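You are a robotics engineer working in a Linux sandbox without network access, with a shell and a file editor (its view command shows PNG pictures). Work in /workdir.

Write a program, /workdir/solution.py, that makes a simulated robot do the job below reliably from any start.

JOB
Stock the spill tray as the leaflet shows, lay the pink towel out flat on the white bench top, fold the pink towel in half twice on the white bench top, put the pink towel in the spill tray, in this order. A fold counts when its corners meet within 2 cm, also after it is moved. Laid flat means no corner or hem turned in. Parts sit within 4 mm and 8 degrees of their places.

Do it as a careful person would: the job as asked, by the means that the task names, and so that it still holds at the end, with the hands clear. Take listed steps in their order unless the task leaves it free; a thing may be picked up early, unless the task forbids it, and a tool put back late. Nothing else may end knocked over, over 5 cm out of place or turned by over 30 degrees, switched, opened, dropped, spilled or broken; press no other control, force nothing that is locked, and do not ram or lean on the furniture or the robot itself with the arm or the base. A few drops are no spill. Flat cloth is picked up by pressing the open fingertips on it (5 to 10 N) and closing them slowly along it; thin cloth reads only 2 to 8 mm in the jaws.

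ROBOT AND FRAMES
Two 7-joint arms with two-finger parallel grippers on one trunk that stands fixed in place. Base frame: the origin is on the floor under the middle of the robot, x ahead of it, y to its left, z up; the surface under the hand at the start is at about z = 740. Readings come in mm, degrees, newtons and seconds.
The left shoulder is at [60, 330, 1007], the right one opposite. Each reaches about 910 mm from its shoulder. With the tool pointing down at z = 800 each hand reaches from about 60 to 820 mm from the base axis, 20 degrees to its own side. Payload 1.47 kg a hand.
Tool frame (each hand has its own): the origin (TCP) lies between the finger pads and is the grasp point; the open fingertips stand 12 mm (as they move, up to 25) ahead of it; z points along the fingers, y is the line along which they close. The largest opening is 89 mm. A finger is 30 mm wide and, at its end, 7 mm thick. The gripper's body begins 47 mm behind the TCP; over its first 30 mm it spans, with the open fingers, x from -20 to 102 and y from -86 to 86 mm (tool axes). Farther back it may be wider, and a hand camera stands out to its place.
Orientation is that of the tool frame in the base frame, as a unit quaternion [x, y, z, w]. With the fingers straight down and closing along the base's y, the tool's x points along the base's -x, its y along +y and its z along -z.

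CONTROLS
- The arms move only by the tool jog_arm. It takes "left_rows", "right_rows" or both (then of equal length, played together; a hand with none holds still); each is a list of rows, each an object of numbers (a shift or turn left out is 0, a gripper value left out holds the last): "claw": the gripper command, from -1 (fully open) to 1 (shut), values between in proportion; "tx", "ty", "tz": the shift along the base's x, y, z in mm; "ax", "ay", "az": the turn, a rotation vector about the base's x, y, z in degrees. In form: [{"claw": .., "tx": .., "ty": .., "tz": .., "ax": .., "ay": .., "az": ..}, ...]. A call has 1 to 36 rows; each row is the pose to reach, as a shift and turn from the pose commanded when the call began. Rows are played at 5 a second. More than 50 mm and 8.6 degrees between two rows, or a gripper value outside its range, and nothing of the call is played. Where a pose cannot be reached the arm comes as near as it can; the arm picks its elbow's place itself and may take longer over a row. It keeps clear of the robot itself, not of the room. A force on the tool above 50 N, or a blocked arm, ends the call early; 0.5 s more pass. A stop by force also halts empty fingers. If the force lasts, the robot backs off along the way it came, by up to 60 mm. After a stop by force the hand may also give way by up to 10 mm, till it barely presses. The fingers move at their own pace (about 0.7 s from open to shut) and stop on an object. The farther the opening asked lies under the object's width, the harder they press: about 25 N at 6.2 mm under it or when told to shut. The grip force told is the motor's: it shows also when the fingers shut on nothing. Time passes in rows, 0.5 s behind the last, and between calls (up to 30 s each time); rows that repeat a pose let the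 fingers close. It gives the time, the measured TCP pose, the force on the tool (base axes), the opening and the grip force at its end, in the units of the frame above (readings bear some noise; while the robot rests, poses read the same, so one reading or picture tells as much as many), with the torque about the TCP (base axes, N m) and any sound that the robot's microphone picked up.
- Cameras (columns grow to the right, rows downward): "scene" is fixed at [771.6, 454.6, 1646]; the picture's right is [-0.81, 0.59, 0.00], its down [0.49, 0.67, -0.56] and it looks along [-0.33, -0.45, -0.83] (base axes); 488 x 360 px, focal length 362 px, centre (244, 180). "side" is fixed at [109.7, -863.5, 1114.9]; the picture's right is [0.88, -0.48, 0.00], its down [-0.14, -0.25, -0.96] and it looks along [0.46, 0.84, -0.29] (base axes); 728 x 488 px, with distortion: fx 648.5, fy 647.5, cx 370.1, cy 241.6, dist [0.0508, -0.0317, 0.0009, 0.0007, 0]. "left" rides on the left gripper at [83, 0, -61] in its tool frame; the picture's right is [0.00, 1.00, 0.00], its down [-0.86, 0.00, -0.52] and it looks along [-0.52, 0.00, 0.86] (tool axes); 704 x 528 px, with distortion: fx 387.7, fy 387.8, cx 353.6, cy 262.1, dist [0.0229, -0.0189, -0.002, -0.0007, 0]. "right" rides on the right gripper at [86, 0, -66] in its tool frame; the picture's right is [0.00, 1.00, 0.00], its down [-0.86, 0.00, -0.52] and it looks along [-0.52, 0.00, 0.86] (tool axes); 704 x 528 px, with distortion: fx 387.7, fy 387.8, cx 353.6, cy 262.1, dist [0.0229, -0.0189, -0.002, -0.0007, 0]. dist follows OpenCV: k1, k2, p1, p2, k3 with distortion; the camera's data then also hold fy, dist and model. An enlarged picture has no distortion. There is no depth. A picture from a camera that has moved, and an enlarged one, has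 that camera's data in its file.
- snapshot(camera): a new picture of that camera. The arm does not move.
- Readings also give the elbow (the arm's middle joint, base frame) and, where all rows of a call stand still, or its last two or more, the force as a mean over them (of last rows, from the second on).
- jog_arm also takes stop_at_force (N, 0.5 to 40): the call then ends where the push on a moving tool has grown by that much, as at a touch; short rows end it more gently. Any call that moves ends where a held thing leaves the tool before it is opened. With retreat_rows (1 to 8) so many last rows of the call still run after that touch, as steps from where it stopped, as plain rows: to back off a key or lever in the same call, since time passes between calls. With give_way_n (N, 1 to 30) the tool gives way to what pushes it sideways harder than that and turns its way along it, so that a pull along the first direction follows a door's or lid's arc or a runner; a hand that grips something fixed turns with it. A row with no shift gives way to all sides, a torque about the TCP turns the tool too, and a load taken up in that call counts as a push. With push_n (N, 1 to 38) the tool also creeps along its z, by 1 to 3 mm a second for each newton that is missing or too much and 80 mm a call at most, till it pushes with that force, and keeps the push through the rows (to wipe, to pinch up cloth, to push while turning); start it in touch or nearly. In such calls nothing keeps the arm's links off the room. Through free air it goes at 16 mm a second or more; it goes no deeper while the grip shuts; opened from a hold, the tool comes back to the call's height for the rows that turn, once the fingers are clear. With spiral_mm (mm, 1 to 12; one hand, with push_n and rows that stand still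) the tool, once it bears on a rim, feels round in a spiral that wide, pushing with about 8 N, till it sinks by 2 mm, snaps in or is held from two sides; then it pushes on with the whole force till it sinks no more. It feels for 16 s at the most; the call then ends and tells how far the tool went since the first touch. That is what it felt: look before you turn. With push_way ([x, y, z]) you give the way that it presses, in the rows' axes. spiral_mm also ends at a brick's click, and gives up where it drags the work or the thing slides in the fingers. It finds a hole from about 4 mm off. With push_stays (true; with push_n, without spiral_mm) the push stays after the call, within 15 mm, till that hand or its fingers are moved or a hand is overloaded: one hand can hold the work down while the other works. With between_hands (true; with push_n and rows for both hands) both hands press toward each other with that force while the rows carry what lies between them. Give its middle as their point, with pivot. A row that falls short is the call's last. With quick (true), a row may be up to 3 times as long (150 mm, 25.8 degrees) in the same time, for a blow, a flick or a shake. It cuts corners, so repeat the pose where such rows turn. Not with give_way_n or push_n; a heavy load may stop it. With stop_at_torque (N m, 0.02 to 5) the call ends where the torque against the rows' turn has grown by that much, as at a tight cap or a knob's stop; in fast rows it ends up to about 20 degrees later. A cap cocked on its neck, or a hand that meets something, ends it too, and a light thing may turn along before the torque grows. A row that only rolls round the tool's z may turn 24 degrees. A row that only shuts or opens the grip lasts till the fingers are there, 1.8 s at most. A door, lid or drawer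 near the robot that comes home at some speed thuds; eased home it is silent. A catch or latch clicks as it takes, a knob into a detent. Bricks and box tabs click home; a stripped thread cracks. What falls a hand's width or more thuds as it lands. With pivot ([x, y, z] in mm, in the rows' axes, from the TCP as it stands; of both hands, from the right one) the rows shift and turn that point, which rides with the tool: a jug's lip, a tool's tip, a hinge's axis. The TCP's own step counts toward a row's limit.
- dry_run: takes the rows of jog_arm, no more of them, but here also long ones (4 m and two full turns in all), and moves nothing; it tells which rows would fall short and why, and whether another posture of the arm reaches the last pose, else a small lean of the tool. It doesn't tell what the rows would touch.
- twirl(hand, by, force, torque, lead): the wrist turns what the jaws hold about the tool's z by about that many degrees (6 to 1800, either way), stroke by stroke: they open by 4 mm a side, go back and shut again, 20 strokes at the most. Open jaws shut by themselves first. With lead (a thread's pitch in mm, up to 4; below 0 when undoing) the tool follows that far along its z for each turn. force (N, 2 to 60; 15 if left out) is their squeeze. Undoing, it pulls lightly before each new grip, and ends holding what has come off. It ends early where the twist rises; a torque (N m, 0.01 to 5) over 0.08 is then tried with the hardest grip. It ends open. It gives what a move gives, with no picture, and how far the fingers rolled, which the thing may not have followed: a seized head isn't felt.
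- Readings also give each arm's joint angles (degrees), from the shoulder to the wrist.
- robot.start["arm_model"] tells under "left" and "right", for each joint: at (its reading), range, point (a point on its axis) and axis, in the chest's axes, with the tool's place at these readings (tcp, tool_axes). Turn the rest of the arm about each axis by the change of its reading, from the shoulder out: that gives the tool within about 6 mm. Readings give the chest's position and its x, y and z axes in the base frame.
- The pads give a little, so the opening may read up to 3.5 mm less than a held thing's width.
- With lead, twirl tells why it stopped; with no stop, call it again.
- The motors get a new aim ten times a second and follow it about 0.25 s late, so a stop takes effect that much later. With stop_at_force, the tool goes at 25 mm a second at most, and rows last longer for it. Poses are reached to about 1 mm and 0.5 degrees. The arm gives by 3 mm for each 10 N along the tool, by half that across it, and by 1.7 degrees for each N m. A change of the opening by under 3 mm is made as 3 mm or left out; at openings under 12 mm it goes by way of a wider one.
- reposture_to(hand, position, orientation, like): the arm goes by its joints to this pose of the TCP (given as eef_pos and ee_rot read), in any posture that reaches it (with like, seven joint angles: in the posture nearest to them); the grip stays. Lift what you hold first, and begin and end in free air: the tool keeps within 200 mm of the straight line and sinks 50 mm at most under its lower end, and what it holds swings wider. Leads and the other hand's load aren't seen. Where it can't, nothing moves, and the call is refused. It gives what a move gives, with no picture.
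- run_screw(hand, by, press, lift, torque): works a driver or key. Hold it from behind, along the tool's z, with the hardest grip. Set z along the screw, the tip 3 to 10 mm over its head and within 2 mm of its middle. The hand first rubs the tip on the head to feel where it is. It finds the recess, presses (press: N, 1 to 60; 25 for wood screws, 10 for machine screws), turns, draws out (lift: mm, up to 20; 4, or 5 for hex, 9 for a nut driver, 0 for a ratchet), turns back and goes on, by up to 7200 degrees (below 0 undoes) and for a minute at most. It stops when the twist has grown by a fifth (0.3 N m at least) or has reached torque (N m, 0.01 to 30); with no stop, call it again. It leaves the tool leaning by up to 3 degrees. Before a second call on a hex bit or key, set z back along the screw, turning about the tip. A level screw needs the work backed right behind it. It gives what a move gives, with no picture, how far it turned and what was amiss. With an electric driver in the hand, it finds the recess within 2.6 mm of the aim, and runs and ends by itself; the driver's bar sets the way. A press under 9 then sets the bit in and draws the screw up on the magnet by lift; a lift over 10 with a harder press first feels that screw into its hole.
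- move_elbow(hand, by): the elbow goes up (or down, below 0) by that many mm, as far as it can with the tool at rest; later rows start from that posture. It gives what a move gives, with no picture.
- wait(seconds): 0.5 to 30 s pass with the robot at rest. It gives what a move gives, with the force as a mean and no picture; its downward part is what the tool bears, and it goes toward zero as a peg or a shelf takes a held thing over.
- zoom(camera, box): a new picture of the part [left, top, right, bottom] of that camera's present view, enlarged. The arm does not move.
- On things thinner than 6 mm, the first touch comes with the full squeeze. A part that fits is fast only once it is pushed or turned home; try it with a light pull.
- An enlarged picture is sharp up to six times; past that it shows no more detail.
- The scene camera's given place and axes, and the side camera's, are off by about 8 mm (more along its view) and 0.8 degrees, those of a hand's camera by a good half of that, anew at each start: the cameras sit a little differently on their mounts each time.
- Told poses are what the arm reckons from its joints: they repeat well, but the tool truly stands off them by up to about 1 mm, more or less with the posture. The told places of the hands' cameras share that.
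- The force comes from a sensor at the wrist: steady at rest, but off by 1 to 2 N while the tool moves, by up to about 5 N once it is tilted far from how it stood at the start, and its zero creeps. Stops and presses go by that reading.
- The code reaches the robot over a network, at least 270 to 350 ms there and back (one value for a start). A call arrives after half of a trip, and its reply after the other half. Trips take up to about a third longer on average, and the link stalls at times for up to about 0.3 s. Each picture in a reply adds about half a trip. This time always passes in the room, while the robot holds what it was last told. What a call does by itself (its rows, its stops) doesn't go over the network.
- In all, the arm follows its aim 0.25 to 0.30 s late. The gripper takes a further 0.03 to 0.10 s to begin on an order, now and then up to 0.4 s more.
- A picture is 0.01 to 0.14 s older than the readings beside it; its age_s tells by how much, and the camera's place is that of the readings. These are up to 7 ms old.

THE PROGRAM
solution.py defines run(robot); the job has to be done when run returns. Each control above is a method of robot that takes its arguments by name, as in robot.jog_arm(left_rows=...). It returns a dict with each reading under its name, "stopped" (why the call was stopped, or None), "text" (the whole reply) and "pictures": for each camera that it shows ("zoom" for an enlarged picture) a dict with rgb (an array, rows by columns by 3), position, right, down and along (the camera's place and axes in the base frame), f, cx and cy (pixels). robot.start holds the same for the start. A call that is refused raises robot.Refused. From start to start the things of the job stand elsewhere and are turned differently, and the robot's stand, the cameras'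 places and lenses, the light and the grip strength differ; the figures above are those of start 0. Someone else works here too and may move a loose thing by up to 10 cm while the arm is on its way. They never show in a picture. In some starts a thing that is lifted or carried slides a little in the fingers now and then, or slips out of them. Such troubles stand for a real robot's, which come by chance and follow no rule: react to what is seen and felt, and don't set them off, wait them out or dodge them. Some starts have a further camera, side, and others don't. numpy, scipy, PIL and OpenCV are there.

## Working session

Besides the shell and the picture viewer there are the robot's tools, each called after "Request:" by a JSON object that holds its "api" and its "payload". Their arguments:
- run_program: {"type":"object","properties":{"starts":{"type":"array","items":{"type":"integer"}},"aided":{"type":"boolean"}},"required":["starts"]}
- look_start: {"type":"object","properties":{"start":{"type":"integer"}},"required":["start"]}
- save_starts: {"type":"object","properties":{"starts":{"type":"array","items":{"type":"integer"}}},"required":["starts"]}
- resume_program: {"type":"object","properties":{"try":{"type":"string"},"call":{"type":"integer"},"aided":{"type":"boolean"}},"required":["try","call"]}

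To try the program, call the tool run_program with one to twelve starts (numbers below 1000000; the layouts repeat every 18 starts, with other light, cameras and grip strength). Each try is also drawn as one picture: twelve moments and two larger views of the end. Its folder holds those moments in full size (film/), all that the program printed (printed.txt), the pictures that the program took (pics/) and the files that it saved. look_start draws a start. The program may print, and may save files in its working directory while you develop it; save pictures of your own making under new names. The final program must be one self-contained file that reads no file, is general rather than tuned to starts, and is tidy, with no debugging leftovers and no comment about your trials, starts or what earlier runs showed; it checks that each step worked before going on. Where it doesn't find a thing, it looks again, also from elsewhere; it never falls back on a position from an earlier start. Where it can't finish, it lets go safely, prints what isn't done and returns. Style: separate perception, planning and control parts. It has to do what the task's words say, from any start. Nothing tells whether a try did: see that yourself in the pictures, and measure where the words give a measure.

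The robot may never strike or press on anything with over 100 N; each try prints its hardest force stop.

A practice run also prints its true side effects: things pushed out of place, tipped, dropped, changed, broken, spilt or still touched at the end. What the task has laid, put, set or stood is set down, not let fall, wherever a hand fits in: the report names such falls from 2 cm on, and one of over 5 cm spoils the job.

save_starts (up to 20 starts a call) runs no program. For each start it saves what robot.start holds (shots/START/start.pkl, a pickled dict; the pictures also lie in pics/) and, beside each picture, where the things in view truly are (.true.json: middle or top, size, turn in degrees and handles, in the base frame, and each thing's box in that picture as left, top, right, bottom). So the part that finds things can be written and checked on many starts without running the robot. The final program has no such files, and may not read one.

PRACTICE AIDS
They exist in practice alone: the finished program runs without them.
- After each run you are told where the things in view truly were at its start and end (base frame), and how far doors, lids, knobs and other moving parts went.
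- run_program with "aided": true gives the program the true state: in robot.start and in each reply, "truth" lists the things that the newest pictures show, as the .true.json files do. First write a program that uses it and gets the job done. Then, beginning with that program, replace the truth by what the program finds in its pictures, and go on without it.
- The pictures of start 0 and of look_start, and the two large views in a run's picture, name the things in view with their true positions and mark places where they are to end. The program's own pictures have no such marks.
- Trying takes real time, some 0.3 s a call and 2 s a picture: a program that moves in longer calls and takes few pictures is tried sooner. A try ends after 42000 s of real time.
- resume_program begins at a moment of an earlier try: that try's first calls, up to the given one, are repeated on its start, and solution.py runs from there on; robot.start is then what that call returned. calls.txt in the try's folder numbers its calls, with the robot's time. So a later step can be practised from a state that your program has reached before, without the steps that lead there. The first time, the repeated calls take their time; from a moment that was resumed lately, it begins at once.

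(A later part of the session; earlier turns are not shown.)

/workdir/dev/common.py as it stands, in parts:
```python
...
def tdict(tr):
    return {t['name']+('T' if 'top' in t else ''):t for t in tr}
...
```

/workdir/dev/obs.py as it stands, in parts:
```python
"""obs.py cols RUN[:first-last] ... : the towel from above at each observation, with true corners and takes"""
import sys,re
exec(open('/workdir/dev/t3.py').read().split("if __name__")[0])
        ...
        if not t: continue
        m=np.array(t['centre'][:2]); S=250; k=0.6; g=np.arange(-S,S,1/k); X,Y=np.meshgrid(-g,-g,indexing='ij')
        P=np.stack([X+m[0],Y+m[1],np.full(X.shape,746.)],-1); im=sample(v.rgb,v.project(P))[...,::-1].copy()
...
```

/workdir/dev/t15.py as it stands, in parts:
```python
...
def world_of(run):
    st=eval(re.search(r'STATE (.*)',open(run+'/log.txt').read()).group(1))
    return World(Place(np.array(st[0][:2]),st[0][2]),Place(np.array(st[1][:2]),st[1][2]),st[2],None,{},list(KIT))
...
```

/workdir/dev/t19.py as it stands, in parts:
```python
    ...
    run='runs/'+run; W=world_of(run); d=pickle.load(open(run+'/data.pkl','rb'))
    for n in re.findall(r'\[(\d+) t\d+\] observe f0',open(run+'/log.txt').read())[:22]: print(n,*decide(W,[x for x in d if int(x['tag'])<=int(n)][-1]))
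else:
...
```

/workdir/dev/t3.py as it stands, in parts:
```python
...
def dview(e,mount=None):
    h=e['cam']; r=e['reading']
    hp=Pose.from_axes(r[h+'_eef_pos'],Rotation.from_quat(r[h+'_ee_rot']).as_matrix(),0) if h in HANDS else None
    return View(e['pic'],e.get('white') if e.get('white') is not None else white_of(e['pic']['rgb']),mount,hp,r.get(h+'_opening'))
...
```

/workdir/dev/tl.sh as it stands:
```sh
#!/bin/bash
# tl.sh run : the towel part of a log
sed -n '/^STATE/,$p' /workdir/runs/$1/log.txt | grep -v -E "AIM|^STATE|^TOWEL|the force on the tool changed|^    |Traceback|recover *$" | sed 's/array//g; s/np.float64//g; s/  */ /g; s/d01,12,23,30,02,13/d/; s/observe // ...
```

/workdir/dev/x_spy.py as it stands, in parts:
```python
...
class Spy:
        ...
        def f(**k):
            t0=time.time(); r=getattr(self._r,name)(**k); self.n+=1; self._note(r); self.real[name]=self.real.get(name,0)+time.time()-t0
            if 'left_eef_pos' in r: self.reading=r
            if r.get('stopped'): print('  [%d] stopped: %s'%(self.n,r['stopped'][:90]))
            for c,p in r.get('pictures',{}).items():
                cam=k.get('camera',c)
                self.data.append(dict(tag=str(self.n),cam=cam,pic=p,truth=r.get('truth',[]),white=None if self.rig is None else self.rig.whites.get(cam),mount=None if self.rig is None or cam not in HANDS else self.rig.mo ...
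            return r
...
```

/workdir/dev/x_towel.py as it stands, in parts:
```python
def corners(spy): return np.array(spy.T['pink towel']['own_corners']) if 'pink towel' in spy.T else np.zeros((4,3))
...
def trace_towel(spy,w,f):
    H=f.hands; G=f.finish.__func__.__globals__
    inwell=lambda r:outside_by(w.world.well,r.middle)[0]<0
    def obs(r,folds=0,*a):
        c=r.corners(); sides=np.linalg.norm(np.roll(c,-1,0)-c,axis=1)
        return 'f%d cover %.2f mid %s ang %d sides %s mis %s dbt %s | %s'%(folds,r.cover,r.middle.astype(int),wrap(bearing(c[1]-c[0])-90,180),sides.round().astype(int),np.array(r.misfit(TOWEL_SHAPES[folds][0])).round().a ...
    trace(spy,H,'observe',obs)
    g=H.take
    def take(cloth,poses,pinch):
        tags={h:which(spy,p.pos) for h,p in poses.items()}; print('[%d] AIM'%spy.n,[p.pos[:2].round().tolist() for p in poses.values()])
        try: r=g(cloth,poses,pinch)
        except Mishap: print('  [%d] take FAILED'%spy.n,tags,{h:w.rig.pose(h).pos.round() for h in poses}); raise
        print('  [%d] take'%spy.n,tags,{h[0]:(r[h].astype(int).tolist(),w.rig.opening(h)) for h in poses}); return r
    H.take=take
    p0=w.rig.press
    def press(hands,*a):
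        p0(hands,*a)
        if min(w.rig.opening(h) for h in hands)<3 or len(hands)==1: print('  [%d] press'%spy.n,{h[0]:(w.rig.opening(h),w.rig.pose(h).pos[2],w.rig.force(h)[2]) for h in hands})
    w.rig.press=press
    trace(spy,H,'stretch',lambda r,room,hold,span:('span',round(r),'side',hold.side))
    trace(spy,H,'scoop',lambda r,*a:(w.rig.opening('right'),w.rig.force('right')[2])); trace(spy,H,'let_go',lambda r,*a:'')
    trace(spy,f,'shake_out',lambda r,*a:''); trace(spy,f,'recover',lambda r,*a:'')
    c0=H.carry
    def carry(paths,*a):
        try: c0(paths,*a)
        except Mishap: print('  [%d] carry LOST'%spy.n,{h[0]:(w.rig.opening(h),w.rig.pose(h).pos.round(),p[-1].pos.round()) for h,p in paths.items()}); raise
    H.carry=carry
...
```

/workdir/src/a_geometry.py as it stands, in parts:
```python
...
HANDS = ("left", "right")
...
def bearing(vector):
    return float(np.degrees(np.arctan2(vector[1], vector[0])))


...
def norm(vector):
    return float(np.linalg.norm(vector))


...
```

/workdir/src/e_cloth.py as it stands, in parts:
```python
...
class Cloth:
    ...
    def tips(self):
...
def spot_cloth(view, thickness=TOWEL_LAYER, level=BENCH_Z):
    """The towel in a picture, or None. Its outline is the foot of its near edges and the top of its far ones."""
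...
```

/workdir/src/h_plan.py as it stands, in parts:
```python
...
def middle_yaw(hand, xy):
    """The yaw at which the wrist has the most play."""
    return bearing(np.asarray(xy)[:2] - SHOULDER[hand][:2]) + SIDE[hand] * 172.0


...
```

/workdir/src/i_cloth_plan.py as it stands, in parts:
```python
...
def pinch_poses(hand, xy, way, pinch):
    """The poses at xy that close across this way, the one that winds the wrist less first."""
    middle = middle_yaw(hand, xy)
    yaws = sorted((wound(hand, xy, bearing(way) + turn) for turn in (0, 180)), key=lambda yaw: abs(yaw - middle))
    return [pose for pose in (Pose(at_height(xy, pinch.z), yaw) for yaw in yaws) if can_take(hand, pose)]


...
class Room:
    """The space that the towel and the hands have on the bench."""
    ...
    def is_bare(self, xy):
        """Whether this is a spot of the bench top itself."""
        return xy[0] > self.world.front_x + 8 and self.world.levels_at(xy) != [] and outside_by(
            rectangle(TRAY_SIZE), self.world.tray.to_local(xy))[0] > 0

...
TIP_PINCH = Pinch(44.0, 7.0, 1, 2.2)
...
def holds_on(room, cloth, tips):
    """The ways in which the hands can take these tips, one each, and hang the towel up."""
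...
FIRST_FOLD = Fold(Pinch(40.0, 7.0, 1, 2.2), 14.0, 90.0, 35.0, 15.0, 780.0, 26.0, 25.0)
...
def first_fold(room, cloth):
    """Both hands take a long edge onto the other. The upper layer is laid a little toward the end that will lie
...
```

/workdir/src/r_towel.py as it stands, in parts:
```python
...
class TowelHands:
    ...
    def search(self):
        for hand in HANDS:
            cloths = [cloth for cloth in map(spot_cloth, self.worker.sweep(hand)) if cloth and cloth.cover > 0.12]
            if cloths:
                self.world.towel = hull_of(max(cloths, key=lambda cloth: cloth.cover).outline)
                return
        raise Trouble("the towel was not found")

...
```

Request:
{"api": "run_program", "payload": {"starts": [0,1,2,3,4,5,6,7,8,9,10,11], "aided": true}}

```text
start 0: the program ran to its end; ended at 1241 s after 528 calls; force stops 0; side effects: none; picture: runs/048_start0/film.png
truly, at the start (base frame, mm): spill tray middle [490.0, -303.0, 756.0], turned -81.0 degrees; disinfectant bottle middle [702.0, 285.0, 796.0], turned -88.0 degrees; absorbent shaker middle [304.0, 374.0, 785.0], turned -3.0 degrees; glove pack middle [615.0, 338.0, 782.0], turned 157.0 degrees; waste bag roll middle [610.0, 0.0, 787.0], turned -9.0 degrees; wipe pack middle [514.0, 270.0, 777.0], turned 22.0 degrees; pink towel middle [468.0, 81.0, 760.0], its own corners [[483.0, 97.0, 743.0], [551.0, -11.0, 743.0], [387.0, -33.0, 743.0], [435.0, 246.0, 743.0]], 34% lying open; white bench top top [628.0, -30.0, 740.0], turned -90.0 degrees; spill tray top [456.0, -308.0, 744.0], turned -81.0 degrees; leaflet middle [799.0, -242.0, 873.0], turned -96.0 degrees
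truly, at the end (base frame, mm): spill tray middle [490.0, -303.0, 756.0], turned -81.0 degrees; disinfectant bottle middle [571.0, -192.0, 800.0], turned 116.0 degrees; absorbent shaker middle [580.0, -246.0, 789.0], turned -159.0 degrees; glove pack middle [589.0, -295.0, 786.0], turned -81.0 degrees; waste bag roll middle [595.0, -336.0, 791.0], turned -135.0 degrees; wipe pack middle [602.0, -383.0, 781.0], turned -171.0 degrees; pink towel middle [458.0, -317.0, 756.0], its own corners [[512.0, -222.0, 760.0], [507.0, -208.0, 754.0], [513.0, -216.0, 748.0], [515.0, -237.0, 767.0]], 26% lying open; white bench top top [628.0, -30.0, 740.0], turned -90.0 degrees; spill tray top [456.0, -308.0, 744.0], turned -81.0 degrees; leaflet middle [799.0, -242.0, 873.0], turned -96.0 degrees

start 1: the program ran to its end; ended at 1290 s after 554 calls; force stops 0; side effects: none; picture: runs/048_start1/film.png
truly, at the start (base frame, mm): spill tray middle [484.0, -271.0, 756.0], turned 16.0 degrees; disinfectant bottle middle [358.0, 153.0, 796.0], turned -14.0 degrees; absorbent shaker middle [449.0, 480.0, 785.0], turned -115.0 degrees; glove pack middle [440.0, 267.0, 782.0], turned 145.0 degrees; waste bag roll middle [531.0, 184.0, 787.0], turned 37.0 degrees; wipe pack middle [663.0, 102.0, 777.0], turned -154.0 degrees; pink towel middle [420.0, -36.0, 759.0], its own corners [[440.0, -5.0, 743.0], [484.0, -128.0, 743.0], [335.0, -146.0, 743.0], [368.0, 123.0, 743.0]], 35% lying open; white bench top top [628.0, -80.0, 740.0], turned -90.0 degrees; spill tray top [494.0, -304.0, 744.0], turned 16.0 degrees
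truly, at the end (base frame, mm): spill tray middle [484.0, -271.0, 756.0], turned 16.0 degrees; disinfectant bottle middle [365.0, -202.0, 800.0], turned -86.0 degrees; absorbent shaker middle [419.0, -187.0, 789.0], turned -129.0 degrees; glove pack middle [464.0, -175.0, 786.0], turned 16.0 degrees; waste bag roll middle [505.0, -163.0, 791.0], turned -17.0 degrees; wipe pack middle [551.0, -151.0, 781.0], turned -164.0 degrees; pink towel middle [459.0, 228.0, 748.0], its own corners [[359.0, 16.0, 755.0], [592.0, 199.0, 743.0], [503.0, 458.0, 744.0], [566.0, 168.0, 743.0]], 55% lying open; white bench top top [628.0, -80.0, 740.0], turned -90.0 degrees; spill tray top [494.0, -304.0, 744.0], turned 16.0 degrees

start 2: the program ran to its end; ended at 1210 s after 536 calls; force stops 0; side effects: none; picture: runs/048_start2/film.png
truly, at the start (base frame, mm): spill tray middle [429.0, -270.0, 756.0], turned 54.0 degrees; disinfectant bottle middle [503.0, 354.0, 796.0], turned -141.0 degrees; absorbent shaker middle [464.0, 249.0, 785.0], turned 12.0 degrees; glove pack middle [371.0, 421.0, 782.0], turned -113.0 degrees; waste bag roll middle [417.0, 346.0, 787.0], turned -64.0 degrees; wipe pack middle [677.0, 159.0, 777.0], turned -98.0 degrees; pink towel middle [420.0, 26.0, 761.0], its own corners [[448.0, 39.0, 743.0], [465.0, -98.0, 743.0], [296.0, -46.0, 743.0], [453.0, 50.0, 806.0]], 30% lying open; white bench top top [578.0, -80.0, 740.0], turned -90.0 degrees; spill tray top [457.0, -290.0, 744.0], turned 54.0 degrees; leaflet middle [740.0, -155.0, 873.0], turned -89.0 degrees
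truly, at the end (base frame, mm): spill tray middle [429.0, -270.0, 756.0], turned 54.0 degrees; disinfectant bottle middle [293.0, -289.0, 800.0], turned -161.0 degrees; absorbent shaker middle [325.0, -246.0, 789.0], turned -25.0 degrees; glove pack middle [355.0, -206.0, 786.0], turned 54.0 degrees; waste bag roll middle [380.0, -172.0, 791.0], turned -85.0 degrees; wipe pack middle [407.0, -135.0, 781.0], turned -126.0 degrees; pink towel middle [403.0, 134.0, 743.0], its own corners [[272.0, -57.0, 743.0], [266.0, 319.0, 748.0], [541.0, 324.0, 744.0], [546.0, -50.0, 743.0]], 100% lying open; white bench top top [578.0, -80.0, 740.0], turned -90.0 degrees; spill tray top [457.0, -290.0, 744.0], turned 54.0 degrees; leaflet middle [740.0, -155.0, 873.0], turned -89.0 degrees; reagent jar cap middle [848.0, 530.0, 837.0], turned -75.0 degrees; reagent jar middle [848.0, 530.0, 791.0], turned -75.0 degrees

start 3: the program ran to its end; ended at 1052 s after 456 calls; force stops 0; side effects: none; picture: runs/048_start3/film.png
truly, at the start (base frame, mm): spill tray middle [477.0, -353.0, 756.0], turned -91.0 degrees; disinfectant bottle middle [304.0, 134.0, 796.0], turned -58.0 degrees; absorbent shaker middle [432.0, 260.0, 785.0], turned -72.0 degrees; glove pack middle [598.0, 238.0, 782.0], turned -166.0 degrees; waste bag roll middle [513.0, 22.0, 787.0], turned 0.0 degrees; wipe pack middle [591.0, -93.0, 777.0], turned -55.0 degrees; pink towel middle [350.0, -32.0, 760.0], its own corners [[371.0, -8.0, 743.0], [414.0, -140.0, 743.0], [258.0, -130.0, 746.0], [331.0, 135.0, 761.0]], 34% lying open; white bench top top [578.0, -130.0, 740.0], turned -90.0 degrees; spill tray top [442.0, -353.0, 744.0], turned -91.0 degrees; leaflet middle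 [770.0, -295.0, 873.0], turned -96.0 degrees
truly, at the end (base frame, mm): spill tray middle [477.0, -353.0, 756.0], turned -91.0 degrees; disinfectant bottle middle [575.0, -257.0, 800.0], turned 77.0 degrees; absorbent shaker middle [576.0, -312.0, 789.0], turned 138.0 degrees; glove pack middle [576.0, -363.0, 786.0], turned 89.0 degrees; waste bag roll middle [575.0, -405.0, 791.0], turned -131.0 degrees; wipe pack middle [573.0, -451.0, 781.0], turned 179.0 degrees; pink towel middle [402.0, 162.0, 754.0], its own corners [[304.0, 97.0, 743.0], [400.0, 379.0, 763.0], [457.0, 159.0, 744.0], [376.0, 19.0, 743.0]], 42% lying open; white bench top top [578.0, -130.0, 740.0], turned -90.0 degrees; spill tray top [442.0, -353.0, 744.0], turned -91.0 degrees

start 4: the program ran to its end; ended at 1209 s after 520 calls; force stops 0; side effects: none; picture: runs/048_start4/film.png
truly, at the start (base frame, mm): spill tray middle [388.0, -199.0, 756.0], turned -179.0 degrees; disinfectant bottle middle [307.0, 213.0, 796.0], turned -99.0 degrees; absorbent shaker middle [555.0, 251.0, 785.0], turned 101.0 degrees; glove pack middle [404.0, 327.0, 782.0], turned 59.0 degrees; waste bag roll middle [578.0, 158.0, 787.0], turned -79.0 degrees; wipe pack middle [603.0, 422.0, 777.0], turned 69.0 degrees; pink towel middle [388.0, 94.0, 758.0], its own corners [[414.0, 114.0, 743.0], [454.0, -22.0, 743.0], [296.0, -16.0, 743.0], [369.0, 263.0, 743.0]], 38% lying open; white bench top top [578.0, -30.0, 740.0], turned -90.0 degrees; spill tray top [388.0, -164.0, 744.0], turned -179.0 degrees; leaflet middle [737.0, -85.0, 873.0], turned -92.0 degrees
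truly, at the end (base frame, mm): spill tray middle [388.0, -199.0, 756.0], turned -179.0 degrees; disinfectant bottle middle [486.0, -296.0, 800.0], turned -170.0 degrees; absorbent shaker middle [430.0, -297.0, 789.0], turned 167.0 degrees; glove pack middle [382.0, -298.0, 786.0], turned 1.0 degrees; waste bag roll middle [338.0, -299.0, 791.0], turned -124.0 degrees; wipe pack middle [293.0, -300.0, 781.0], turned 1.0 degrees; pink towel middle [459.0, 215.0, 748.0], its own corners [[316.0, 408.0, 751.0], [500.0, 220.0, 742.0], [511.0, -24.0, 750.0], [573.0, 333.0, 744.0]], 51% lying open; white bench top top [578.0, -30.0, 740.0], turned -90.0 degrees; spill tray top [388.0, -164.0, 744.0], turned -179.0 degrees; leaflet middle [737.0, -85.0, 873.0], turned -92.0 degrees

start 5: the program ran to its end; ended at 1236 s after 518 calls; force stops 0; side effects: none; picture: runs/048_start5/film.png
truly, at the start (base frame, mm): spill tray middle [544.0, -403.0, 756.0], turned 38.0 degrees; disinfectant bottle middle [695.0, 284.0, 796.0], turned -37.0 degrees; absorbent shaker middle [441.0, 190.0, 785.0], turned 105.0 degrees; glove pack middle [758.0, 162.0, 782.0], turned -99.0 degrees; waste bag roll middle [746.0, -96.0, 787.0], turned 18.0 degrees; wipe pack middle [499.0, -160.0, 777.0], turned 79.0 degrees; pink towel middle [468.0, 37.0, 761.0], its own corners [[481.0, 65.0, 743.0], [559.0, -49.0, 743.0], [397.0, -85.0, 743.0], [471.0, 85.0, 805.0]], 29% lying open; white bench top top [678.0, -130.0, 740.0], turned -90.0 degrees; spill tray top [565.0, -430.0, 744.0], turned 38.0 degrees
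truly, at the end (base frame, mm): spill tray middle [544.0, -403.0, 756.0], turned 38.0 degrees; disinfectant bottle middle [408.0, -386.0, 800.0], turned -28.0 degrees; absorbent shaker middle [451.0, -351.0, 789.0], turned 52.0 degrees; glove pack middle [490.0, -320.0, 786.0], turned -143.0 degrees; waste bag roll middle [523.0, -294.0, 791.0], turned 26.0 degrees; wipe pack middle [560.0, -265.0, 781.0], turned 128.0 degrees; pink towel middle [617.0, 176.0, 750.0], its own corners [[708.0, -39.0, 758.0], [472.0, 249.0, 748.0], [638.0, 262.0, 743.0], [500.0, 108.0, 744.0]], 47% lying open; white bench top top [678.0, -130.0, 740.0], turned -90.0 degrees; spill tray top [565.0, -430.0, 744.0], turned 38.0 degrees; leaflet middle [903.0, -261.0, 873.0], turned -91.0 degrees; reagent jar cap middle [948.0, 480.0, 837.0], turned -75.0 degrees

start 6: the program ran to its end; ended at 1097 s after 463 calls; force stops 0; side effects: none; picture: runs/048_start6/film.png
truly, at the start (base frame, mm): spill tray middle [459.0, -249.0, 756.0], turned 113.0 degrees; disinfectant bottle middle [452.0, 320.0, 796.0], turned -176.0 degrees; absorbent shaker middle [687.0, 292.0, 785.0], turned 66.0 degrees; glove pack middle [488.0, 69.0, 782.0], turned 42.0 degrees; waste bag roll middle [359.0, 245.0, 787.0], turned -103.0 degrees; wipe pack middle [509.0, -20.0, 777.0], turned -80.0 degrees; pink towel middle [352.0, 43.0, 759.0], its own corners [[378.0, 67.0, 743.0], [414.0, -67.0, 743.0], [264.0, -63.0, 743.0], [337.0, 101.0, 777.0]], 33% lying open; white bench top top [578.0, -80.0, 740.0], turned -90.0 degrees; spill tray top [491.0, -235.0, 744.0], turned 113.0 degrees; leaflet middle [750.0, -210.0, 873.0], turned -91.0 degrees
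truly, at the end (base frame, mm): spill tray middle [459.0, -249.0, 756.0], turned 113.0 degrees; disinfectant bottle middle [407.0, -377.0, 800.0], turned -123.0 degrees; absorbent shaker middle [385.0, -326.0, 789.0], turned 119.0 degrees; glove pack middle [365.0, -282.0, 786.0], turned 113.0 degrees; waste bag roll middle [348.0, -242.0, 791.0], turned -65.0 degrees; wipe pack middle [331.0, -199.0, 781.0], turned -67.0 degrees; pink towel middle [400.0, 145.0, 743.0], its own corners [[542.0, 331.0, 746.0], [541.0, -42.0, 747.0], [267.0, -45.0, 743.0], [268.0, 333.0, 743.0]], 100% lying open; white bench top top [578.0, -80.0, 740.0], turned -90.0 degrees; spill tray top [491.0, -235.0, 744.0], turned 113.0 degrees; leaflet middle [750.0, -210.0, 873.0], turned -91.0 degrees; reagent jar cap middle [848.0, 530.0, 837.0], turned -75.0 degrees; reagent jar middle [848.0, 530.0, 791.0], turned -75.0 degrees

start 7: the program ran to its end; ended at 787 s after 339 calls; force stops 0; side effects: none; picture: runs/048_start7/film.png
truly, at the start (base frame, mm): spill tray middle [535.0, -371.0, 756.0], turned 117.0 degrees; disinfectant bottle middle [429.0, 226.0, 796.0], turned 31.0 degrees; absorbent shaker middle [671.0, 198.0, 785.0], turned -61.0 degrees; glove pack middle [837.0, 176.0, 782.0], turned -168.0 degrees; waste bag roll middle [572.0, -154.0, 787.0], turned -56.0 degrees; wipe pack middle [577.0, 311.0, 777.0], turned -154.0 degrees; pink towel middle [522.0, 19.0, 760.0], its own corners [[540.0, 43.0, 743.0], [610.0, -70.0, 743.0], [456.0, -109.0, 743.0], [522.0, 76.0, 806.0]], 33% lying open; white bench top top [678.0, -130.0, 740.0], turned -90.0 degrees; spill tray top [565.0, -355.0, 744.0], turned 117.0 degrees
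truly, at the end (base frame, mm): spill tray middle [535.0, -371.0, 756.0], turned 117.0 degrees; disinfectant bottle middle [491.0, -500.0, 800.0], turned 89.0 degrees; absorbent shaker middle [465.0, -451.0, 789.0], turned -5.0 degrees; glove pack middle [444.0, -408.0, 786.0], turned -63.0 degrees; waste bag roll middle [424.0, -371.0, 791.0], turned -45.0 degrees; wipe pack middle [404.0, -330.0, 781.0], turned -63.0 degrees; pink towel middle [572.0, -362.0, 756.0], its own corners [[478.0, -322.0, 763.0], [468.0, -320.0, 747.0], [468.0, -312.0, 753.0], [482.0, -300.0, 758.0]], 27% lying open; white bench top top [678.0, -130.0, 740.0], turned -90.0 degrees; spill tray top [565.0, -355.0, 744.0], turned 117.0 degrees

start 8: the program ran to its end; ended at 194 s after 115 calls; force stops 0; side effects: none; picture: runs/048_start8/film.png
truly, at the start (base frame, mm): spill tray middle [554.0, -505.0, 756.0], turned -27.0 degrees; disinfectant bottle middle [822.0, 118.0, 796.0], turned 69.0 degrees; absorbent shaker middle [655.0, 259.0, 785.0], turned 141.0 degrees; glove pack middle [398.0, 232.0, 782.0], turned 106.0 degrees; waste bag roll middle [607.0, 342.0, 787.0], turned 57.0 degrees; wipe pack middle [687.0, 168.0, 777.0], turned 147.0 degrees; pink towel middle [465.0, -22.0, 759.0], its own corners [[483.0, -9.0, 743.0], [546.0, -127.0, 743.0], [380.0, -135.0, 743.0], [472.0, 124.0, 743.0]], 36% lying open; white bench top top [678.0, -130.0, 740.0], turned -90.0 degrees; spill tray top [538.0, -536.0, 744.0], turned -27.0 degrees
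truly, at the end (base frame, mm): spill tray middle [554.0, -505.0, 756.0], turned -27.0 degrees; disinfectant bottle middle [760.0, 81.0, 760.0], turned 121.0 degrees; absorbent shaker middle [655.0, 259.0, 785.0], turned 141.0 degrees; glove pack middle [398.0, 232.0, 782.0], turned 106.0 degrees; waste bag roll middle [607.0, 342.0, 787.0], turned 57.0 degrees; wipe pack middle [619.0, 66.0, 777.0], turned 147.0 degrees; pink towel middle [465.0, -22.0, 759.0], its own corners [[483.0, -9.0, 743.0], [546.0, -127.0, 743.0], [380.0, -135.0, 743.0], [472.0, 124.0, 743.0]], 36% lying open; white bench top top [678.0, -130.0, 740.0], turned -90.0 degrees; spill tray top [538.0, -536.0, 744.0], turned -27.0 degrees

start 9: the program ran to its end; ended at 991 s after 439 calls; force stops 0; side effects: none; picture: runs/048_start9/film.png
truly, at the start (base frame, mm): spill tray middle [578.0, -310.0, 756.0], turned 1.0 degrees; disinfectant bottle middle [434.0, 280.0, 796.0], turned -34.0 degrees; absorbent shaker middle [378.0, 50.0, 785.0], turned -171.0 degrees; glove pack middle [555.0, 99.0, 782.0], turned -133.0 degrees; waste bag roll middle [645.0, -96.0, 787.0], turned 115.0 degrees; wipe pack middle [609.0, 207.0, 777.0], turned -59.0 degrees; pink towel middle [479.0, -63.0, 760.0], its own corners [[503.0, -28.0, 743.0], [553.0, -155.0, 743.0], [384.0, -170.0, 743.0], [480.0, -6.0, 794.0]], 30% lying open; white bench top top [678.0, -180.0, 740.0], turned -90.0 degrees; spill tray top [578.0, -345.0, 744.0], turned 1.0 degrees
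truly, at the end (base frame, mm): spill tray middle [578.0, -310.0, 756.0], turned 1.0 degrees; disinfectant bottle middle [481.0, -214.0, 800.0], turned -93.0 degrees; absorbent shaker middle [535.0, -213.0, 789.0], turned 70.0 degrees; glove pack middle [585.0, -212.0, 786.0], turned -179.0 degrees; waste bag roll middle [628.0, -212.0, 791.0], turned 85.0 degrees; wipe pack middle [673.0, -211.0, 781.0], turned -89.0 degrees; pink towel middle [590.0, -344.0, 756.0], its own corners [[502.0, -417.0, 747.0], [518.0, -412.0, 771.0], [505.0, -410.0, 761.0], [493.0, -413.0, 754.0]], 26% lying open; white bench top top [678.0, -180.0, 740.0], turned -90.0 degrees; spill tray top [578.0, -345.0, 744.0], turned 1.0 degrees

start 10: the program ran to its end; ended at 902 s after 386 calls; force stops 0; side effects: none; picture: runs/048_start10/film.png
truly, at the start (base frame, mm): spill tray middle [552.0, -402.0, 756.0], turned 26.0 degrees; disinfectant bottle middle [763.0, 202.0, 796.0], turned -31.0 degrees; absorbent shaker middle [660.0, 171.0, 785.0], turned 12.0 degrees; glove pack middle [433.0, 369.0, 782.0], turned -27.0 degrees; waste bag roll middle [824.0, 286.0, 787.0], turned -118.0 degrees; wipe pack middle [688.0, 39.0, 777.0], turned -21.0 degrees; pink towel middle [449.0, -66.0, 760.0], its own corners [[476.0, -41.0, 743.0], [507.0, -177.0, 743.0], [361.0, -170.0, 743.0], [433.0, -14.0, 794.0]], 32% lying open; white bench top top [678.0, -130.0, 740.0], turned -90.0 degrees; spill tray top [566.0, -433.0, 744.0], turned 26.0 degrees
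truly, at the end (base frame, mm): spill tray middle [552.0, -402.0, 756.0], turned 26.0 degrees; disinfectant bottle middle [423.0, -354.0, 800.0], turned -64.0 degrees; absorbent shaker middle [472.0, -332.0, 789.0], turned -24.0 degrees; glove pack middle [518.0, -309.0, 786.0], turned -154.0 degrees; waste bag roll middle [554.0, -291.0, 791.0], turned -152.0 degrees; wipe pack middle [596.0, -272.0, 781.0], turned -65.0 degrees; pink towel middle [552.0, -443.0, 756.0], its own corners [[613.0, -337.0, 753.0], [604.0, -350.0, 760.0], [595.0, -358.0, 766.0], [601.0, -340.0, 747.0]], 27% lying open; white bench top top [678.0, -130.0, 740.0], turned -90.0 degrees; spill tray top [566.0, -433.0, 744.0], turned 26.0 degrees

start 11: the program ran to its end; ended at 917 s after 388 calls; force stops 0; side effects: none; picture: runs/048_start11/film.png
truly, at the start (base frame, mm): spill tray middle [464.0, -403.0, 756.0], turned -169.0 degrees; disinfectant bottle middle [457.0, 301.0, 796.0], turned 32.0 degrees; absorbent shaker middle [670.0, 161.0, 785.0], turned 103.0 degrees; glove pack middle [444.0, 178.0, 782.0], turned 90.0 degrees; waste bag roll middle [262.0, 197.0, 787.0], turned 137.0 degrees; wipe pack middle [628.0, -170.0, 777.0], turned 75.0 degrees; pink towel middle [339.0, 33.0, 761.0], its own corners [[351.0, 64.0, 743.0], [411.0, -63.0, 743.0], [251.0, -76.0, 743.0], [391.0, 77.0, 787.0]], 28% lying open; white bench top top [578.0, -80.0, 740.0], turned -90.0 degrees; spill tray top [457.0, -369.0, 744.0], turned -169.0 degrees; leaflet middle [767.0, -200.0, 873.0], turned -89.0 degrees
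truly, at the end (base frame, mm): spill tray middle [464.0, -403.0, 756.0], turned -169.0 degrees; disinfectant bottle middle [577.0, -480.0, 800.0], turned -32.0 degrees; absorbent shaker middle [523.0, -490.0, 789.0], turned 70.0 degrees; glove pack middle [474.0, -501.0, 786.0], turned 11.0 degrees; waste bag roll middle [435.0, -509.0, 791.0], turned -137.0 degrees; wipe pack middle [389.0, -518.0, 781.0], turned 101.0 degrees; pink towel middle [446.0, -368.0, 760.0], its own corners [[521.0, -409.0, 747.0], [525.0, -427.0, 748.0], [505.0, -431.0, 747.0], [541.0, -409.0, 776.0]], 24% lying open; white bench top top [578.0, -80.0, 740.0], turned -90.0 degrees; spill tray top [457.0, -369.0, 744.0], turned -169.0 degrees
```

```bash
cd /workdir; cat > dev/sq.py <<'E'
"""sq.py runs : one compact line per start of the towel steps"""
import re,sys,glob
for run in [r for a in sys.argv[1:] for r in sorted(glob.glob('/workdir/runs/'+a),key=lambda r:int(r.split('start')[1]))]:
    log=open(run+'/log.txt').read(); out=[]
    for l in log[log.find('STATE'):].splitlines():
        m=re.search(r'\[(\d+) t\d+\] observe f(\d) cover (\S+).*sides \[(.*?)\] mis \[(.*?)\] dbt (\S+)',l)
        if m:
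            rel=re.search(r'REL (.*)',l); c=float(m[3])
            out.append('\n   @%s f%s %s m%s %s'%(m[1],m[2],','.join(m[4].split()),','.join(m[5].split()),rel[1].replace(' ','') if rel else '') if m[2]!='0' else '@%s:%s'%(m[1],m[3][1:] if c<1 else m[3])+('(m%s d%s)'%(','.join(m[5].split()),m[6]) if c>0.93 else '')); continue
        m=re.search(r'take( FAILED)? \{(.*?)\}',l)
        if m: out.append(('FAIL' if m[1] else '')+'['+' '.join(re.findall(r"'(\d@\d+)'",m[2]))+']'); continue
        m=re.search(r"stretch \('span', (\d+), 'side', (\S)",l)
        if m: out.append('s'+m[1]+('-' if m[2]=='-' else '+')); continue
        if 'shake_out' in l: out.append('TRAIL')
        elif 'LOST' in l: out.append('LOST'+''.join(re.findall(r"'(\w)': \(0\.",l)))
        elif 'scoop' in l and ' t' in l: out.append('scoop'+l.split('scoop')[1].split(',')[0][2:])
        elif re.search(r"press \{'\w': \(0\.",l): out.append('miss')
        elif re.search('Error|Trouble|Refused|DONE',l) and not l.startswith('  '): out.append(l[:60] if 'DONE' not in l else 'DONE')
    print(run.split('start')[1]+':',*out)
E
python dev/sq.py '048_*'; tail -32 runs/048_start8/log.txt | cut -c1-170
```

```text
0: @203:.34 TRAIL @216:.35 [3@19 1@20] s418+ @254:.58 TRAIL @271:.40 TRAIL @288:.52 [3@17 1@33] s424- @320:.60 [2@20 1@39] s240+ @339:1.00(m14,10,6 d2.1) [2@15 0@19] s442+ @373:.59 [2@19 3@21] s329+ @395:.54 TRAIL @412:.42 [0@16 2@18] s424- @444:.51 [0@15 3@14] s237- @464:.92 [2@20 3@18] s333+ @485:1.01(m4,10,4 d1.6) [1@18 0@19] 
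   @500 f1 381,136,376,134 m7,9,6 [[11,6],[-2,2]] [3@49] 
   @513 f2 173,128,191,138 m19,6,2 [[2,-1],[2,-7],[-12,2]] scoop11.7 <run_path>.Trouble: the towel would not lie as it should
1: @196:.35 TRAIL @213:.59 [3@13 1@17] s442+ @247:.59 [0@19 1@12] s442+ @281:.60 [0@19 1@13] s338+ @302:1.01(m4,7,3 d2.6) [3@17 2@13] s340- @323:1.02(m4,10,0 d2.8) [3@16 2@15] s334- @343:1.01(m4,11,3 d2.7) TRAIL @360:.75 [3@17 1@16] s442- @394:.59 [3@11 2@20] s333+ @416:.54 TRAIL @433:.35 TRAIL @452:.41 [0@29 2@17] s422- @484:.60 [0@17 2@17] s442- @518:.57 [0@17 1@20] s331+ @540:.57 TRAIL <run_path>.Trouble: the towel would not lie as it should
2: @222:.31 TRAIL @239:.51 TRAIL @256:.37 [0@13 2@18] s395- @285:.43 TRAIL @304:.44 [2@84 0@44] s351+ @328:.53 TRAIL @345:.40 [0@21 2@17] s424- @377:.52 [0@18 1@18] s331+ @397:1.00(m6,13,5 d3.0) [0@18 1@17] s334+ @417:1.02(m3,10,6 d3.3) [0@17 1@18] s334+ @437:1.02(m2,9,4 d2.3) [0@17 1@18] s332+ @457:1.02(m3,10,1 d2.5) [0@18 1@17] s333+ @477:1.02(m2,10,1 d2.4) TRAIL @494:.42 [1@10 0@17] s290- @521:.99(m23,16,4 d3.8) [2@19 3@16] s331+ <run_path>.Trouble: the towel would not lie as it should
3: @183:.35 TRAIL @200:.55 TRAIL @217:.45 TRAIL @234:.47 TRAIL @253:.43 TRAIL @270:.35 TRAIL @287:.48 TRAIL @304:.49 [3@13 2@33] s406+ @334:.69 TRAIL @351:.52 TRAIL @370:.43 TRAIL @387:.45 TRAIL @406:.42 TRAIL @423:.41 TRAIL @442:.35 TRAIL <run_path>.Trouble: the towel would not lie as it should
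4: @203:.39 [3@17 2@17] s334- @232:1.02(m1,9,3 d2.2) [0@19 1@20] s334+ @252:1.02(m2,10,6 d1.7) [0@19 1@18] s334+ @272:1.02(m2,10,3 d1.9) [0@18 1@18] s334+ @292:1.01(m6,12,5 d1.5) [0@18 1@18] s339+ @313:1.01(m3,10,4 d1.9) [0@17 1@19] s334+ @333:1.01(m2,10,4 d1.9) [0@18 1@19] s333+ @353:1.01(m4,10,2 d1.9) TRAIL @370:.51 TRAIL @389:.45 [3@15 2@15] s323- @411:1.00(m6,15,1 d2.0) [0@18 1@20] s334+ @431:1.02(m1,8,5 d1.4) [0@18 1@19] s334+ @451:1.02(m2,8,5 d1.7) [0@19 1@19] s334+ @471:1.02(m2,7,6 d1.8) [0@18 2@15] s442+ @505:.59 [3@20 2@15] s334+ <run_path>.Trouble: the towel would not lie as it should
5: @174:.30 TRAIL @191:.44 TRAIL @210:.37 [0@42 2@23] s304- @231:.52 [0@58 2@16] s415- @262:.50 TRAIL @279:.47 [1@17 3@41] s406- @309:.58 TRAIL @326:.30 [0@19 2@17] s433- @359:.58 [0@15 1@20] s442+ @393:.58 [0@15 1@21] s341+ @416:.57 TRAIL @433:.37 [2@14 0@20] s378+ @458:.68 [1@11 0@21] s397- @485:.65 TRAIL @502:.40 [1@21 0@15] s269+ <run_path>.Trouble: the towel would not lie as it should
6: @164:.33 TRAIL @181:.34 TRAIL @198:.38 TRAIL @215:.47 TRAIL @232:.40 [0@18 2@88] s369- @258:.67 TRAIL @275:.39 TRAIL @292:.52 [0@31 2@14] s370- @318:.66 TRAIL @335:.58 [3@21 1@61] s424- @367:.61 [0@21 1@18] s333+ @387:1.02(m6,11,9 d2.3) [0@19 1@19] s339+ @408:1.02(m5,10,8 d2.6) [0@20 1@19] s330+ @428:1.02(m2,10,4 d2.6) [0@20 1@18] s330+ @448:1.02(m2,11,3 d2.3) [0@20 1@19] s331+ <run_path>.Trouble: the towel would not lie as it should
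7: @185:.34 TRAIL @202:.56 TRAIL @219:.45 TRAIL @236:.40 [2@6 0@29] s424- @268:.62 [2@39 3@17] s343+ @289:1.00(m14,13,13 d2.4) [3@20 2@24] 
   @304 f1 379,135,371,146 m8,7,1 [[17,8],[1,7]] [0@36] 
   @317 f2 185,126,185,134 m16,5,3 [[7,2],[14,-12],[-65,-20]] scoop14.8 
   @335 f2 183,120,177,124 m22,8,17 [[7,-4],[11,-22],[-6,-8]]well-14[-9.-5.] DONE
8:
9: @164:.31 TRAIL @181:.41 TRAIL @198:.50 [0@25 2@4] s424- @230:.50 [0@20 2@6] s442- @264:.42 [0@19 2@8] s442- @298:.45 [0@21 2@12] s442- @332:.44 TRAIL @349:.39 [3@21 2@14] s312+ @370:.98(m19,13,3 d2.7) [3@22 2@18] s325+ @389:1.01(m6,11,2 d2.1) [2@19 3@24] 
   @404 f1 380,136,374,136 m5,6,3 [[12,4],[7,0]] [1@41] 
   @417 f2 182,140,184,137 m10,7,3 [[0,8],[0,7],[-81,-5]] scoop10.9 
   @435 f2 187,123,178,123 m19,10,7 [[9,-4],[-3,-7],[-16,-5]]well-11[11.-1.] DONE
10: @219:.32 TRAIL @236:.52 TRAIL @253:.48 TRAIL @270:.43 TRAIL @289:.45 [3@20 2@13] s323- @315:.86 [0@16 1@17] s333+ @335:1.02(m2,8,1 d1.4) [1@19 0@19] 
   @350 f1 375,140,378,136 m5,6,4 [[13,5],[12,0]] [2@43] 
   @363 f2 184,124,185,136 m18,6,4 [[0,11],[6,-2],[-7,-15]] scoop11.2 
   @382 f2 179,125,190,128 m17,5,1 [[12,-2],[-2,-10],[-13,-14]]well-9[-15.-2.] DONE
11: @167:.29 TRAIL @184:.35 TRAIL @201:.37 TRAIL @220:.49 [1@21 3@17] s441+ @253:.58 [2@22 3@18] s325+ @274:.54 TRAIL @291:.47 FAIL[2@16 3@21] @303:.47 [2@18 3@20] s331+ @323:.95(m29,29,9 d1.9) [1@14 3@19] LOSTl @341:.99(m13,10,10 d1.0) [1@19 0@17] 
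   @356 f1 377,138,379,134 m7,5,1 [[0,3],[7,-1]] [0@60] 
   @369 f2 195,119,172,135 m23,16,12 [[-1,-9],[13,3],[-10,6]] scoop10.9 
   @388 f2 155,138,163,114 m37,19,9 [[-20,-18],[0,-18],[20,-4]]well-6[11.-10.] ZeroDivisionError: division by zero
  [69 t126] measure ('left', 'disinfec', '[-1.9 -2.1  0. ] 0.0 LYING -149 | z732 tilt90')
  [69 t126] take ('left', False, 'lean', 15, False)
  [69 t126] make_room None
  [75 t136] search [-3.8  7.3  0. ] 0.0 LYING -138 | z732 tilt90
  [75 t136] make_room None
  [80 t143] search [-4.  7.  0.] 0.0 LYING -138 | z732 tilt90
  [80 t143] make_room None
  [85 t150] search [-3.8  6.9  0. ] 0.0 LYING -138 | z732 tilt90
  [85 t150] make_room None
  [90 t157] search [-3.9  7.2  0. ] 0.0 LYING -138 | z732 tilt90
  [90 t157] make_room None
  [95 t163] search [-3.9  7.1  0. ] 0.0 LYING -138 | z732 tilt90
  [95 t163] make_room None
  [100 t170] search [-3.9  7.2  0. ] 0.0 LYING -138 | z732 tilt90
  [100 t170] make_room None
  [105 t177] search [-3.9  7.3  0. ] 0.0 LYING -138 | z732 tilt90
  [105 t177] make_room None
  [110 t184] search [-3.8  7.2  0. ] 0.0 LYING -138 | z732 tilt90
  [110 t184] make_room None
  [115 t192] search [-3.7  7.3  0. ] 0.0 LYING -138 | z732 tilt90
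  [115 t192] make_room None
Traceback (most recent call last):
  File "solution.py", line 2447, in run
    do_stock(spy,w); print('TOWEL from',spy.n); do_towel(spy,w)
    ~~~~~~~~^^^^^^^
  File "solution.py", line 2381, in do_stock
    st.stock(it); print('STOCKED',it.name,spy.ferr(it,w.world.pocket(it)),w.rig.reading['time'],spy.n)
    ~~~~~~~~^^^^
  File "solution.py", line 1887, in stock
    raise Trouble(f"the {item.name} is not in its pocket")
<run_path>.Trouble: the disinfectant bottle is not in its pocket
REAL 203 {'jog_arm': 113, 'reposture_to': 20, 'snapshot': 60} 50 pics
```

```bash
cd /workdir && sed -i 's/S=250; k=0.6/S=260; k=float(os.environ.get("K",0.42))/; s/^import sys,re/import sys,re,os/' dev/obs.py && sed -i 's/cv2.putText(im,f"{run.split(.start.)\[1\]}:{n}",(3,14),0,0.5,(0,0,0),1)/cv2.putText(im,f"{run.split(chr(116))[-1]}:{n}",(3,14),0,0.5,(0,110,255),2)/' dev/obs.py && python dev/obs.py 8 048_start3:180-370 048_start0:216-445 048_start1:210-285 048_start1:360-420 048_start9:180-350
```

```text
(no output)
```

View /workdir/view/a.png

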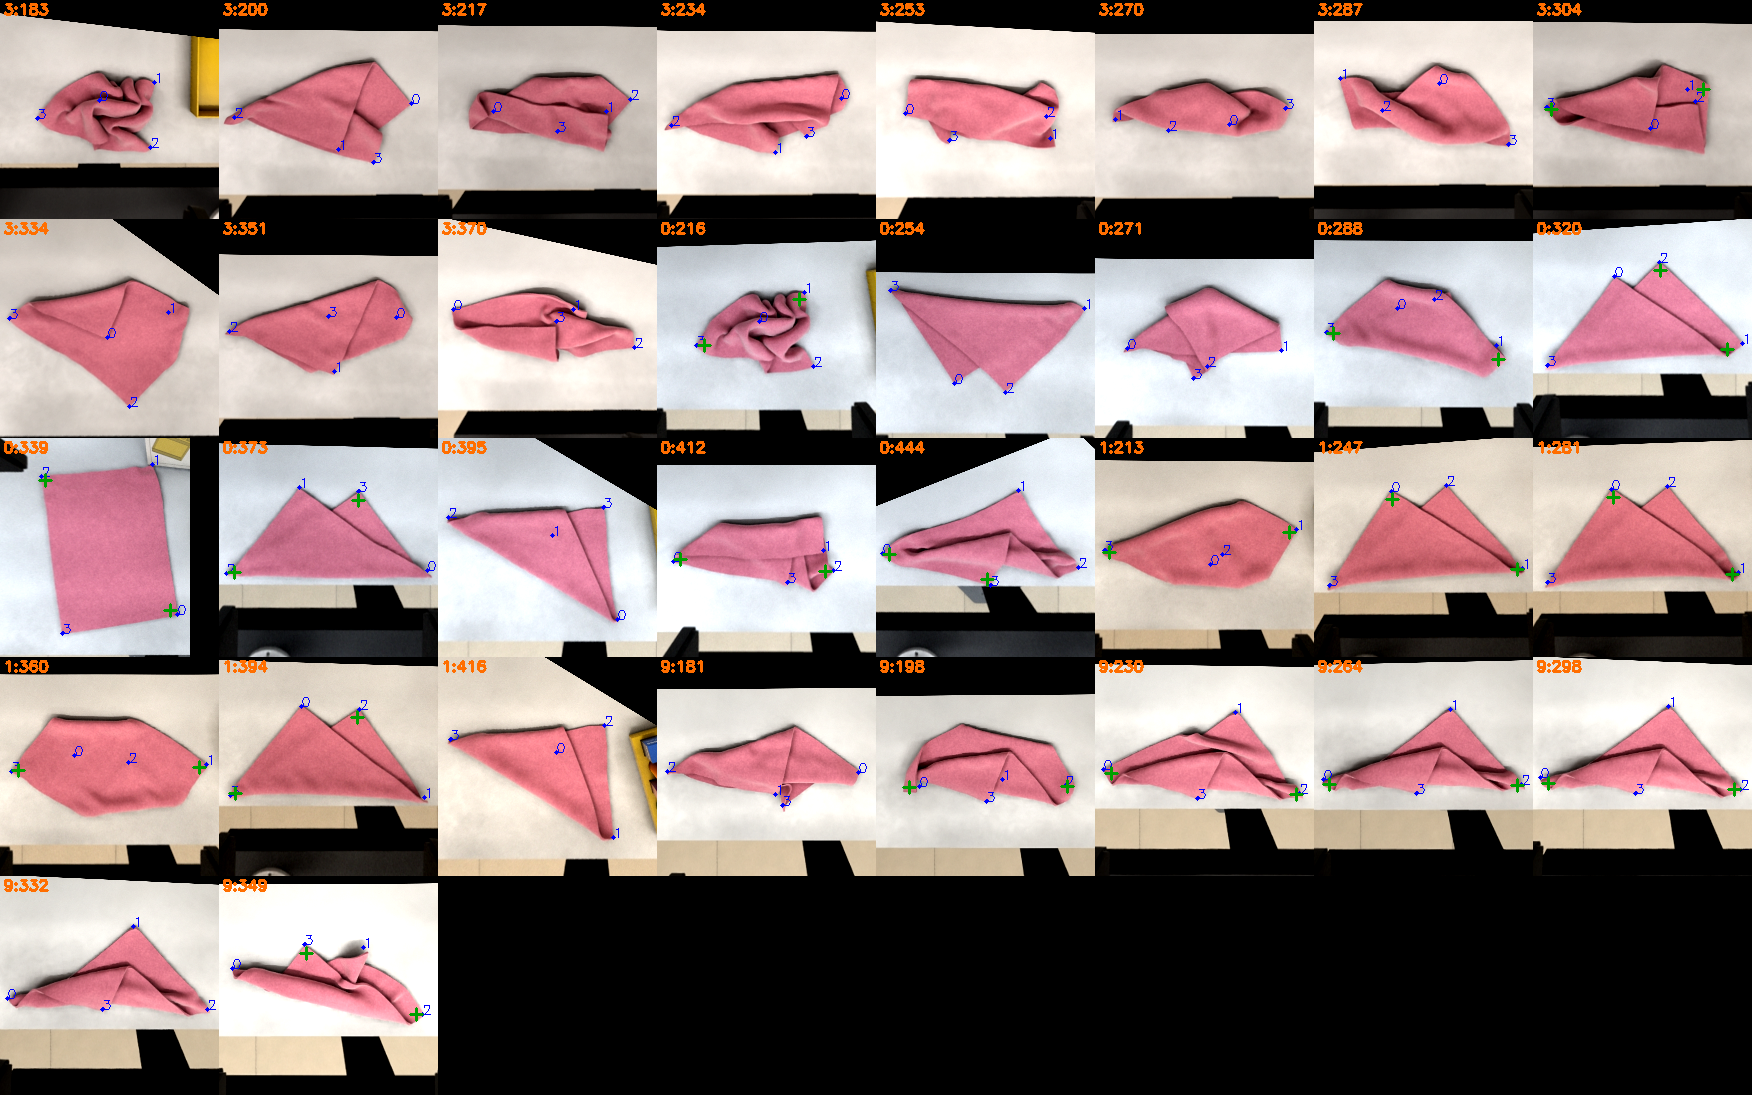

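```bash
cd /workdir && dev/tl.sh 048_start1 | sed -n 5,13p; cat > /tmp/l.py <<'E'
sys_argv=None
exec(open('/workdir/dev/t19.py').read().split("if len(sys.argv)")[0])
def get(run,n):
    run='runs/'+run; W=world_of(run); d=pickle.load(open(run+'/data.pkl','rb')); e=[x for x in d if int(x['tag'])<=n][-1]
    return W,Room(W),spot_cloth(dview(e,e['mount'])),np.array(tdict(e['truth'])['pink towel']['own_corners'])
for run,n,a,b in(('048_start3',200,2,0),('048_start3',370,0,2),('048_start9',181,2,0),('048_start0',271,0,1),('048_start0',254,3,2)):
    W,room,c,C=get(run,n); T=c.tips(); t=[min(T,key=lambda t:norm(t.xy-C[k,:2])) for k in(a,b)]
    print(run,n,[(x.xy.round(),round(bearing(x.inward)),round(x.doubt,1),room.is_bare(x.xy+18*x.inward),[round(p.yaw) for p in pinch_poses(h,x.xy+18*x.inward,x.inward,TIP_PINCH)]) for h,x in zip(HANDS,t)],len(list(holds_on(room,c,dict(zip(HANDS,t))))))
W,room,c,C=get('048_start4',252); print(c.corners().round())
for h,xy in(('left',c.corners()[np.argmin(c.corners()@[1,-1])]+[14,-18]),('right',c.corners()[np.argmin(c.corners()@[1,1])]+[14,18])):
    print(h,xy,[p.yaw for p in pinch_poses(h,xy,[0,1],FIRST_FOLD.pinch)],middle_yaw(h,xy))
print(first_fold(room,c))
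E
python /tmp/l.py
```

```text
 [220] take {'left': '3@13', 'right': '1@17'} {'l': ([3, -1], 4.0), 'r': ([2, -1], 5.2)}
 [235 t484] stretch ('span', 442, 'side', 1.0)
 [247 t511] f0 cover 0.59 mid [388 190] ang 5 sides [467 272 139 273] mis [237 42 4] dbt 3.3 | open 0.57 top 766 z[0, 12, 0, 13] d [362, 267, 364, 267, 131, 460]
 [254] stopped: stopped in row 12 (right hand): the held thing left the tool; the commanded pose is now th
 [254] take {'left': '0@19', 'right': '1@12'} {'l': ([1, 1], 36.0), 'r': ([5, 2], 36.4)}
 [269 t557] stretch ('span', 442, 'side', 1.0)
 [281 t592] f0 cover 0.60 mid [384 184] ang 3 sides [460 273 137 277] mis [239 44 5] dbt 3.0 | open 0.58 top 772 z[0, 10, 0, 14] d [361, 265, 366, 269, 134, 454]
 [288] take {'left': '0@19', 'right': '1@13'} {'l': ([1, 0], 4.8), 'r': ([6, 3], 4.4)}
 [292 t628] stretch ('span', 338, 'side', 1.0)
048_start3 200 [(array([389., 480.]), -67, 3.7, np.True_, [113, 293]), (array([435.,  36.]), 82, 1.0, np.True_, [-98, -278])] 2
048_start3 370 [(array([456., 469.]), -120, 3.0, np.True_, [240, 60]), (array([371.,  34.]), 52, 2.3, np.True_, [-128])] 0
048_start9 181 [(array([479., 448.]), -67, 3.6, np.True_, [113, 293]), (array([482., -10.]), 101, 4.1, np.True_, [-79, -259])] 2
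048_start0 271 [(array([447., 409.]), -59, 3.6, np.True_, [121, 301]), (array([451.,  34.]), 50, 1.8, np.True_, [-130])] 1
048_start0 254 [(array([612., 401.]), -114, 3.4, np.True_, [246, 66]), (array([371., 123.]), -2, 1.5, np.True_, [-182, -2])] 1
[[535. -25.]
 [538. 352.]
 [264. 352.]
 [260. -26.]]
left [278.37 333.75] [] 172.98443738784817
right [273.73  -8.15] [-89.99999999999997] -115.58770434983066
None
```

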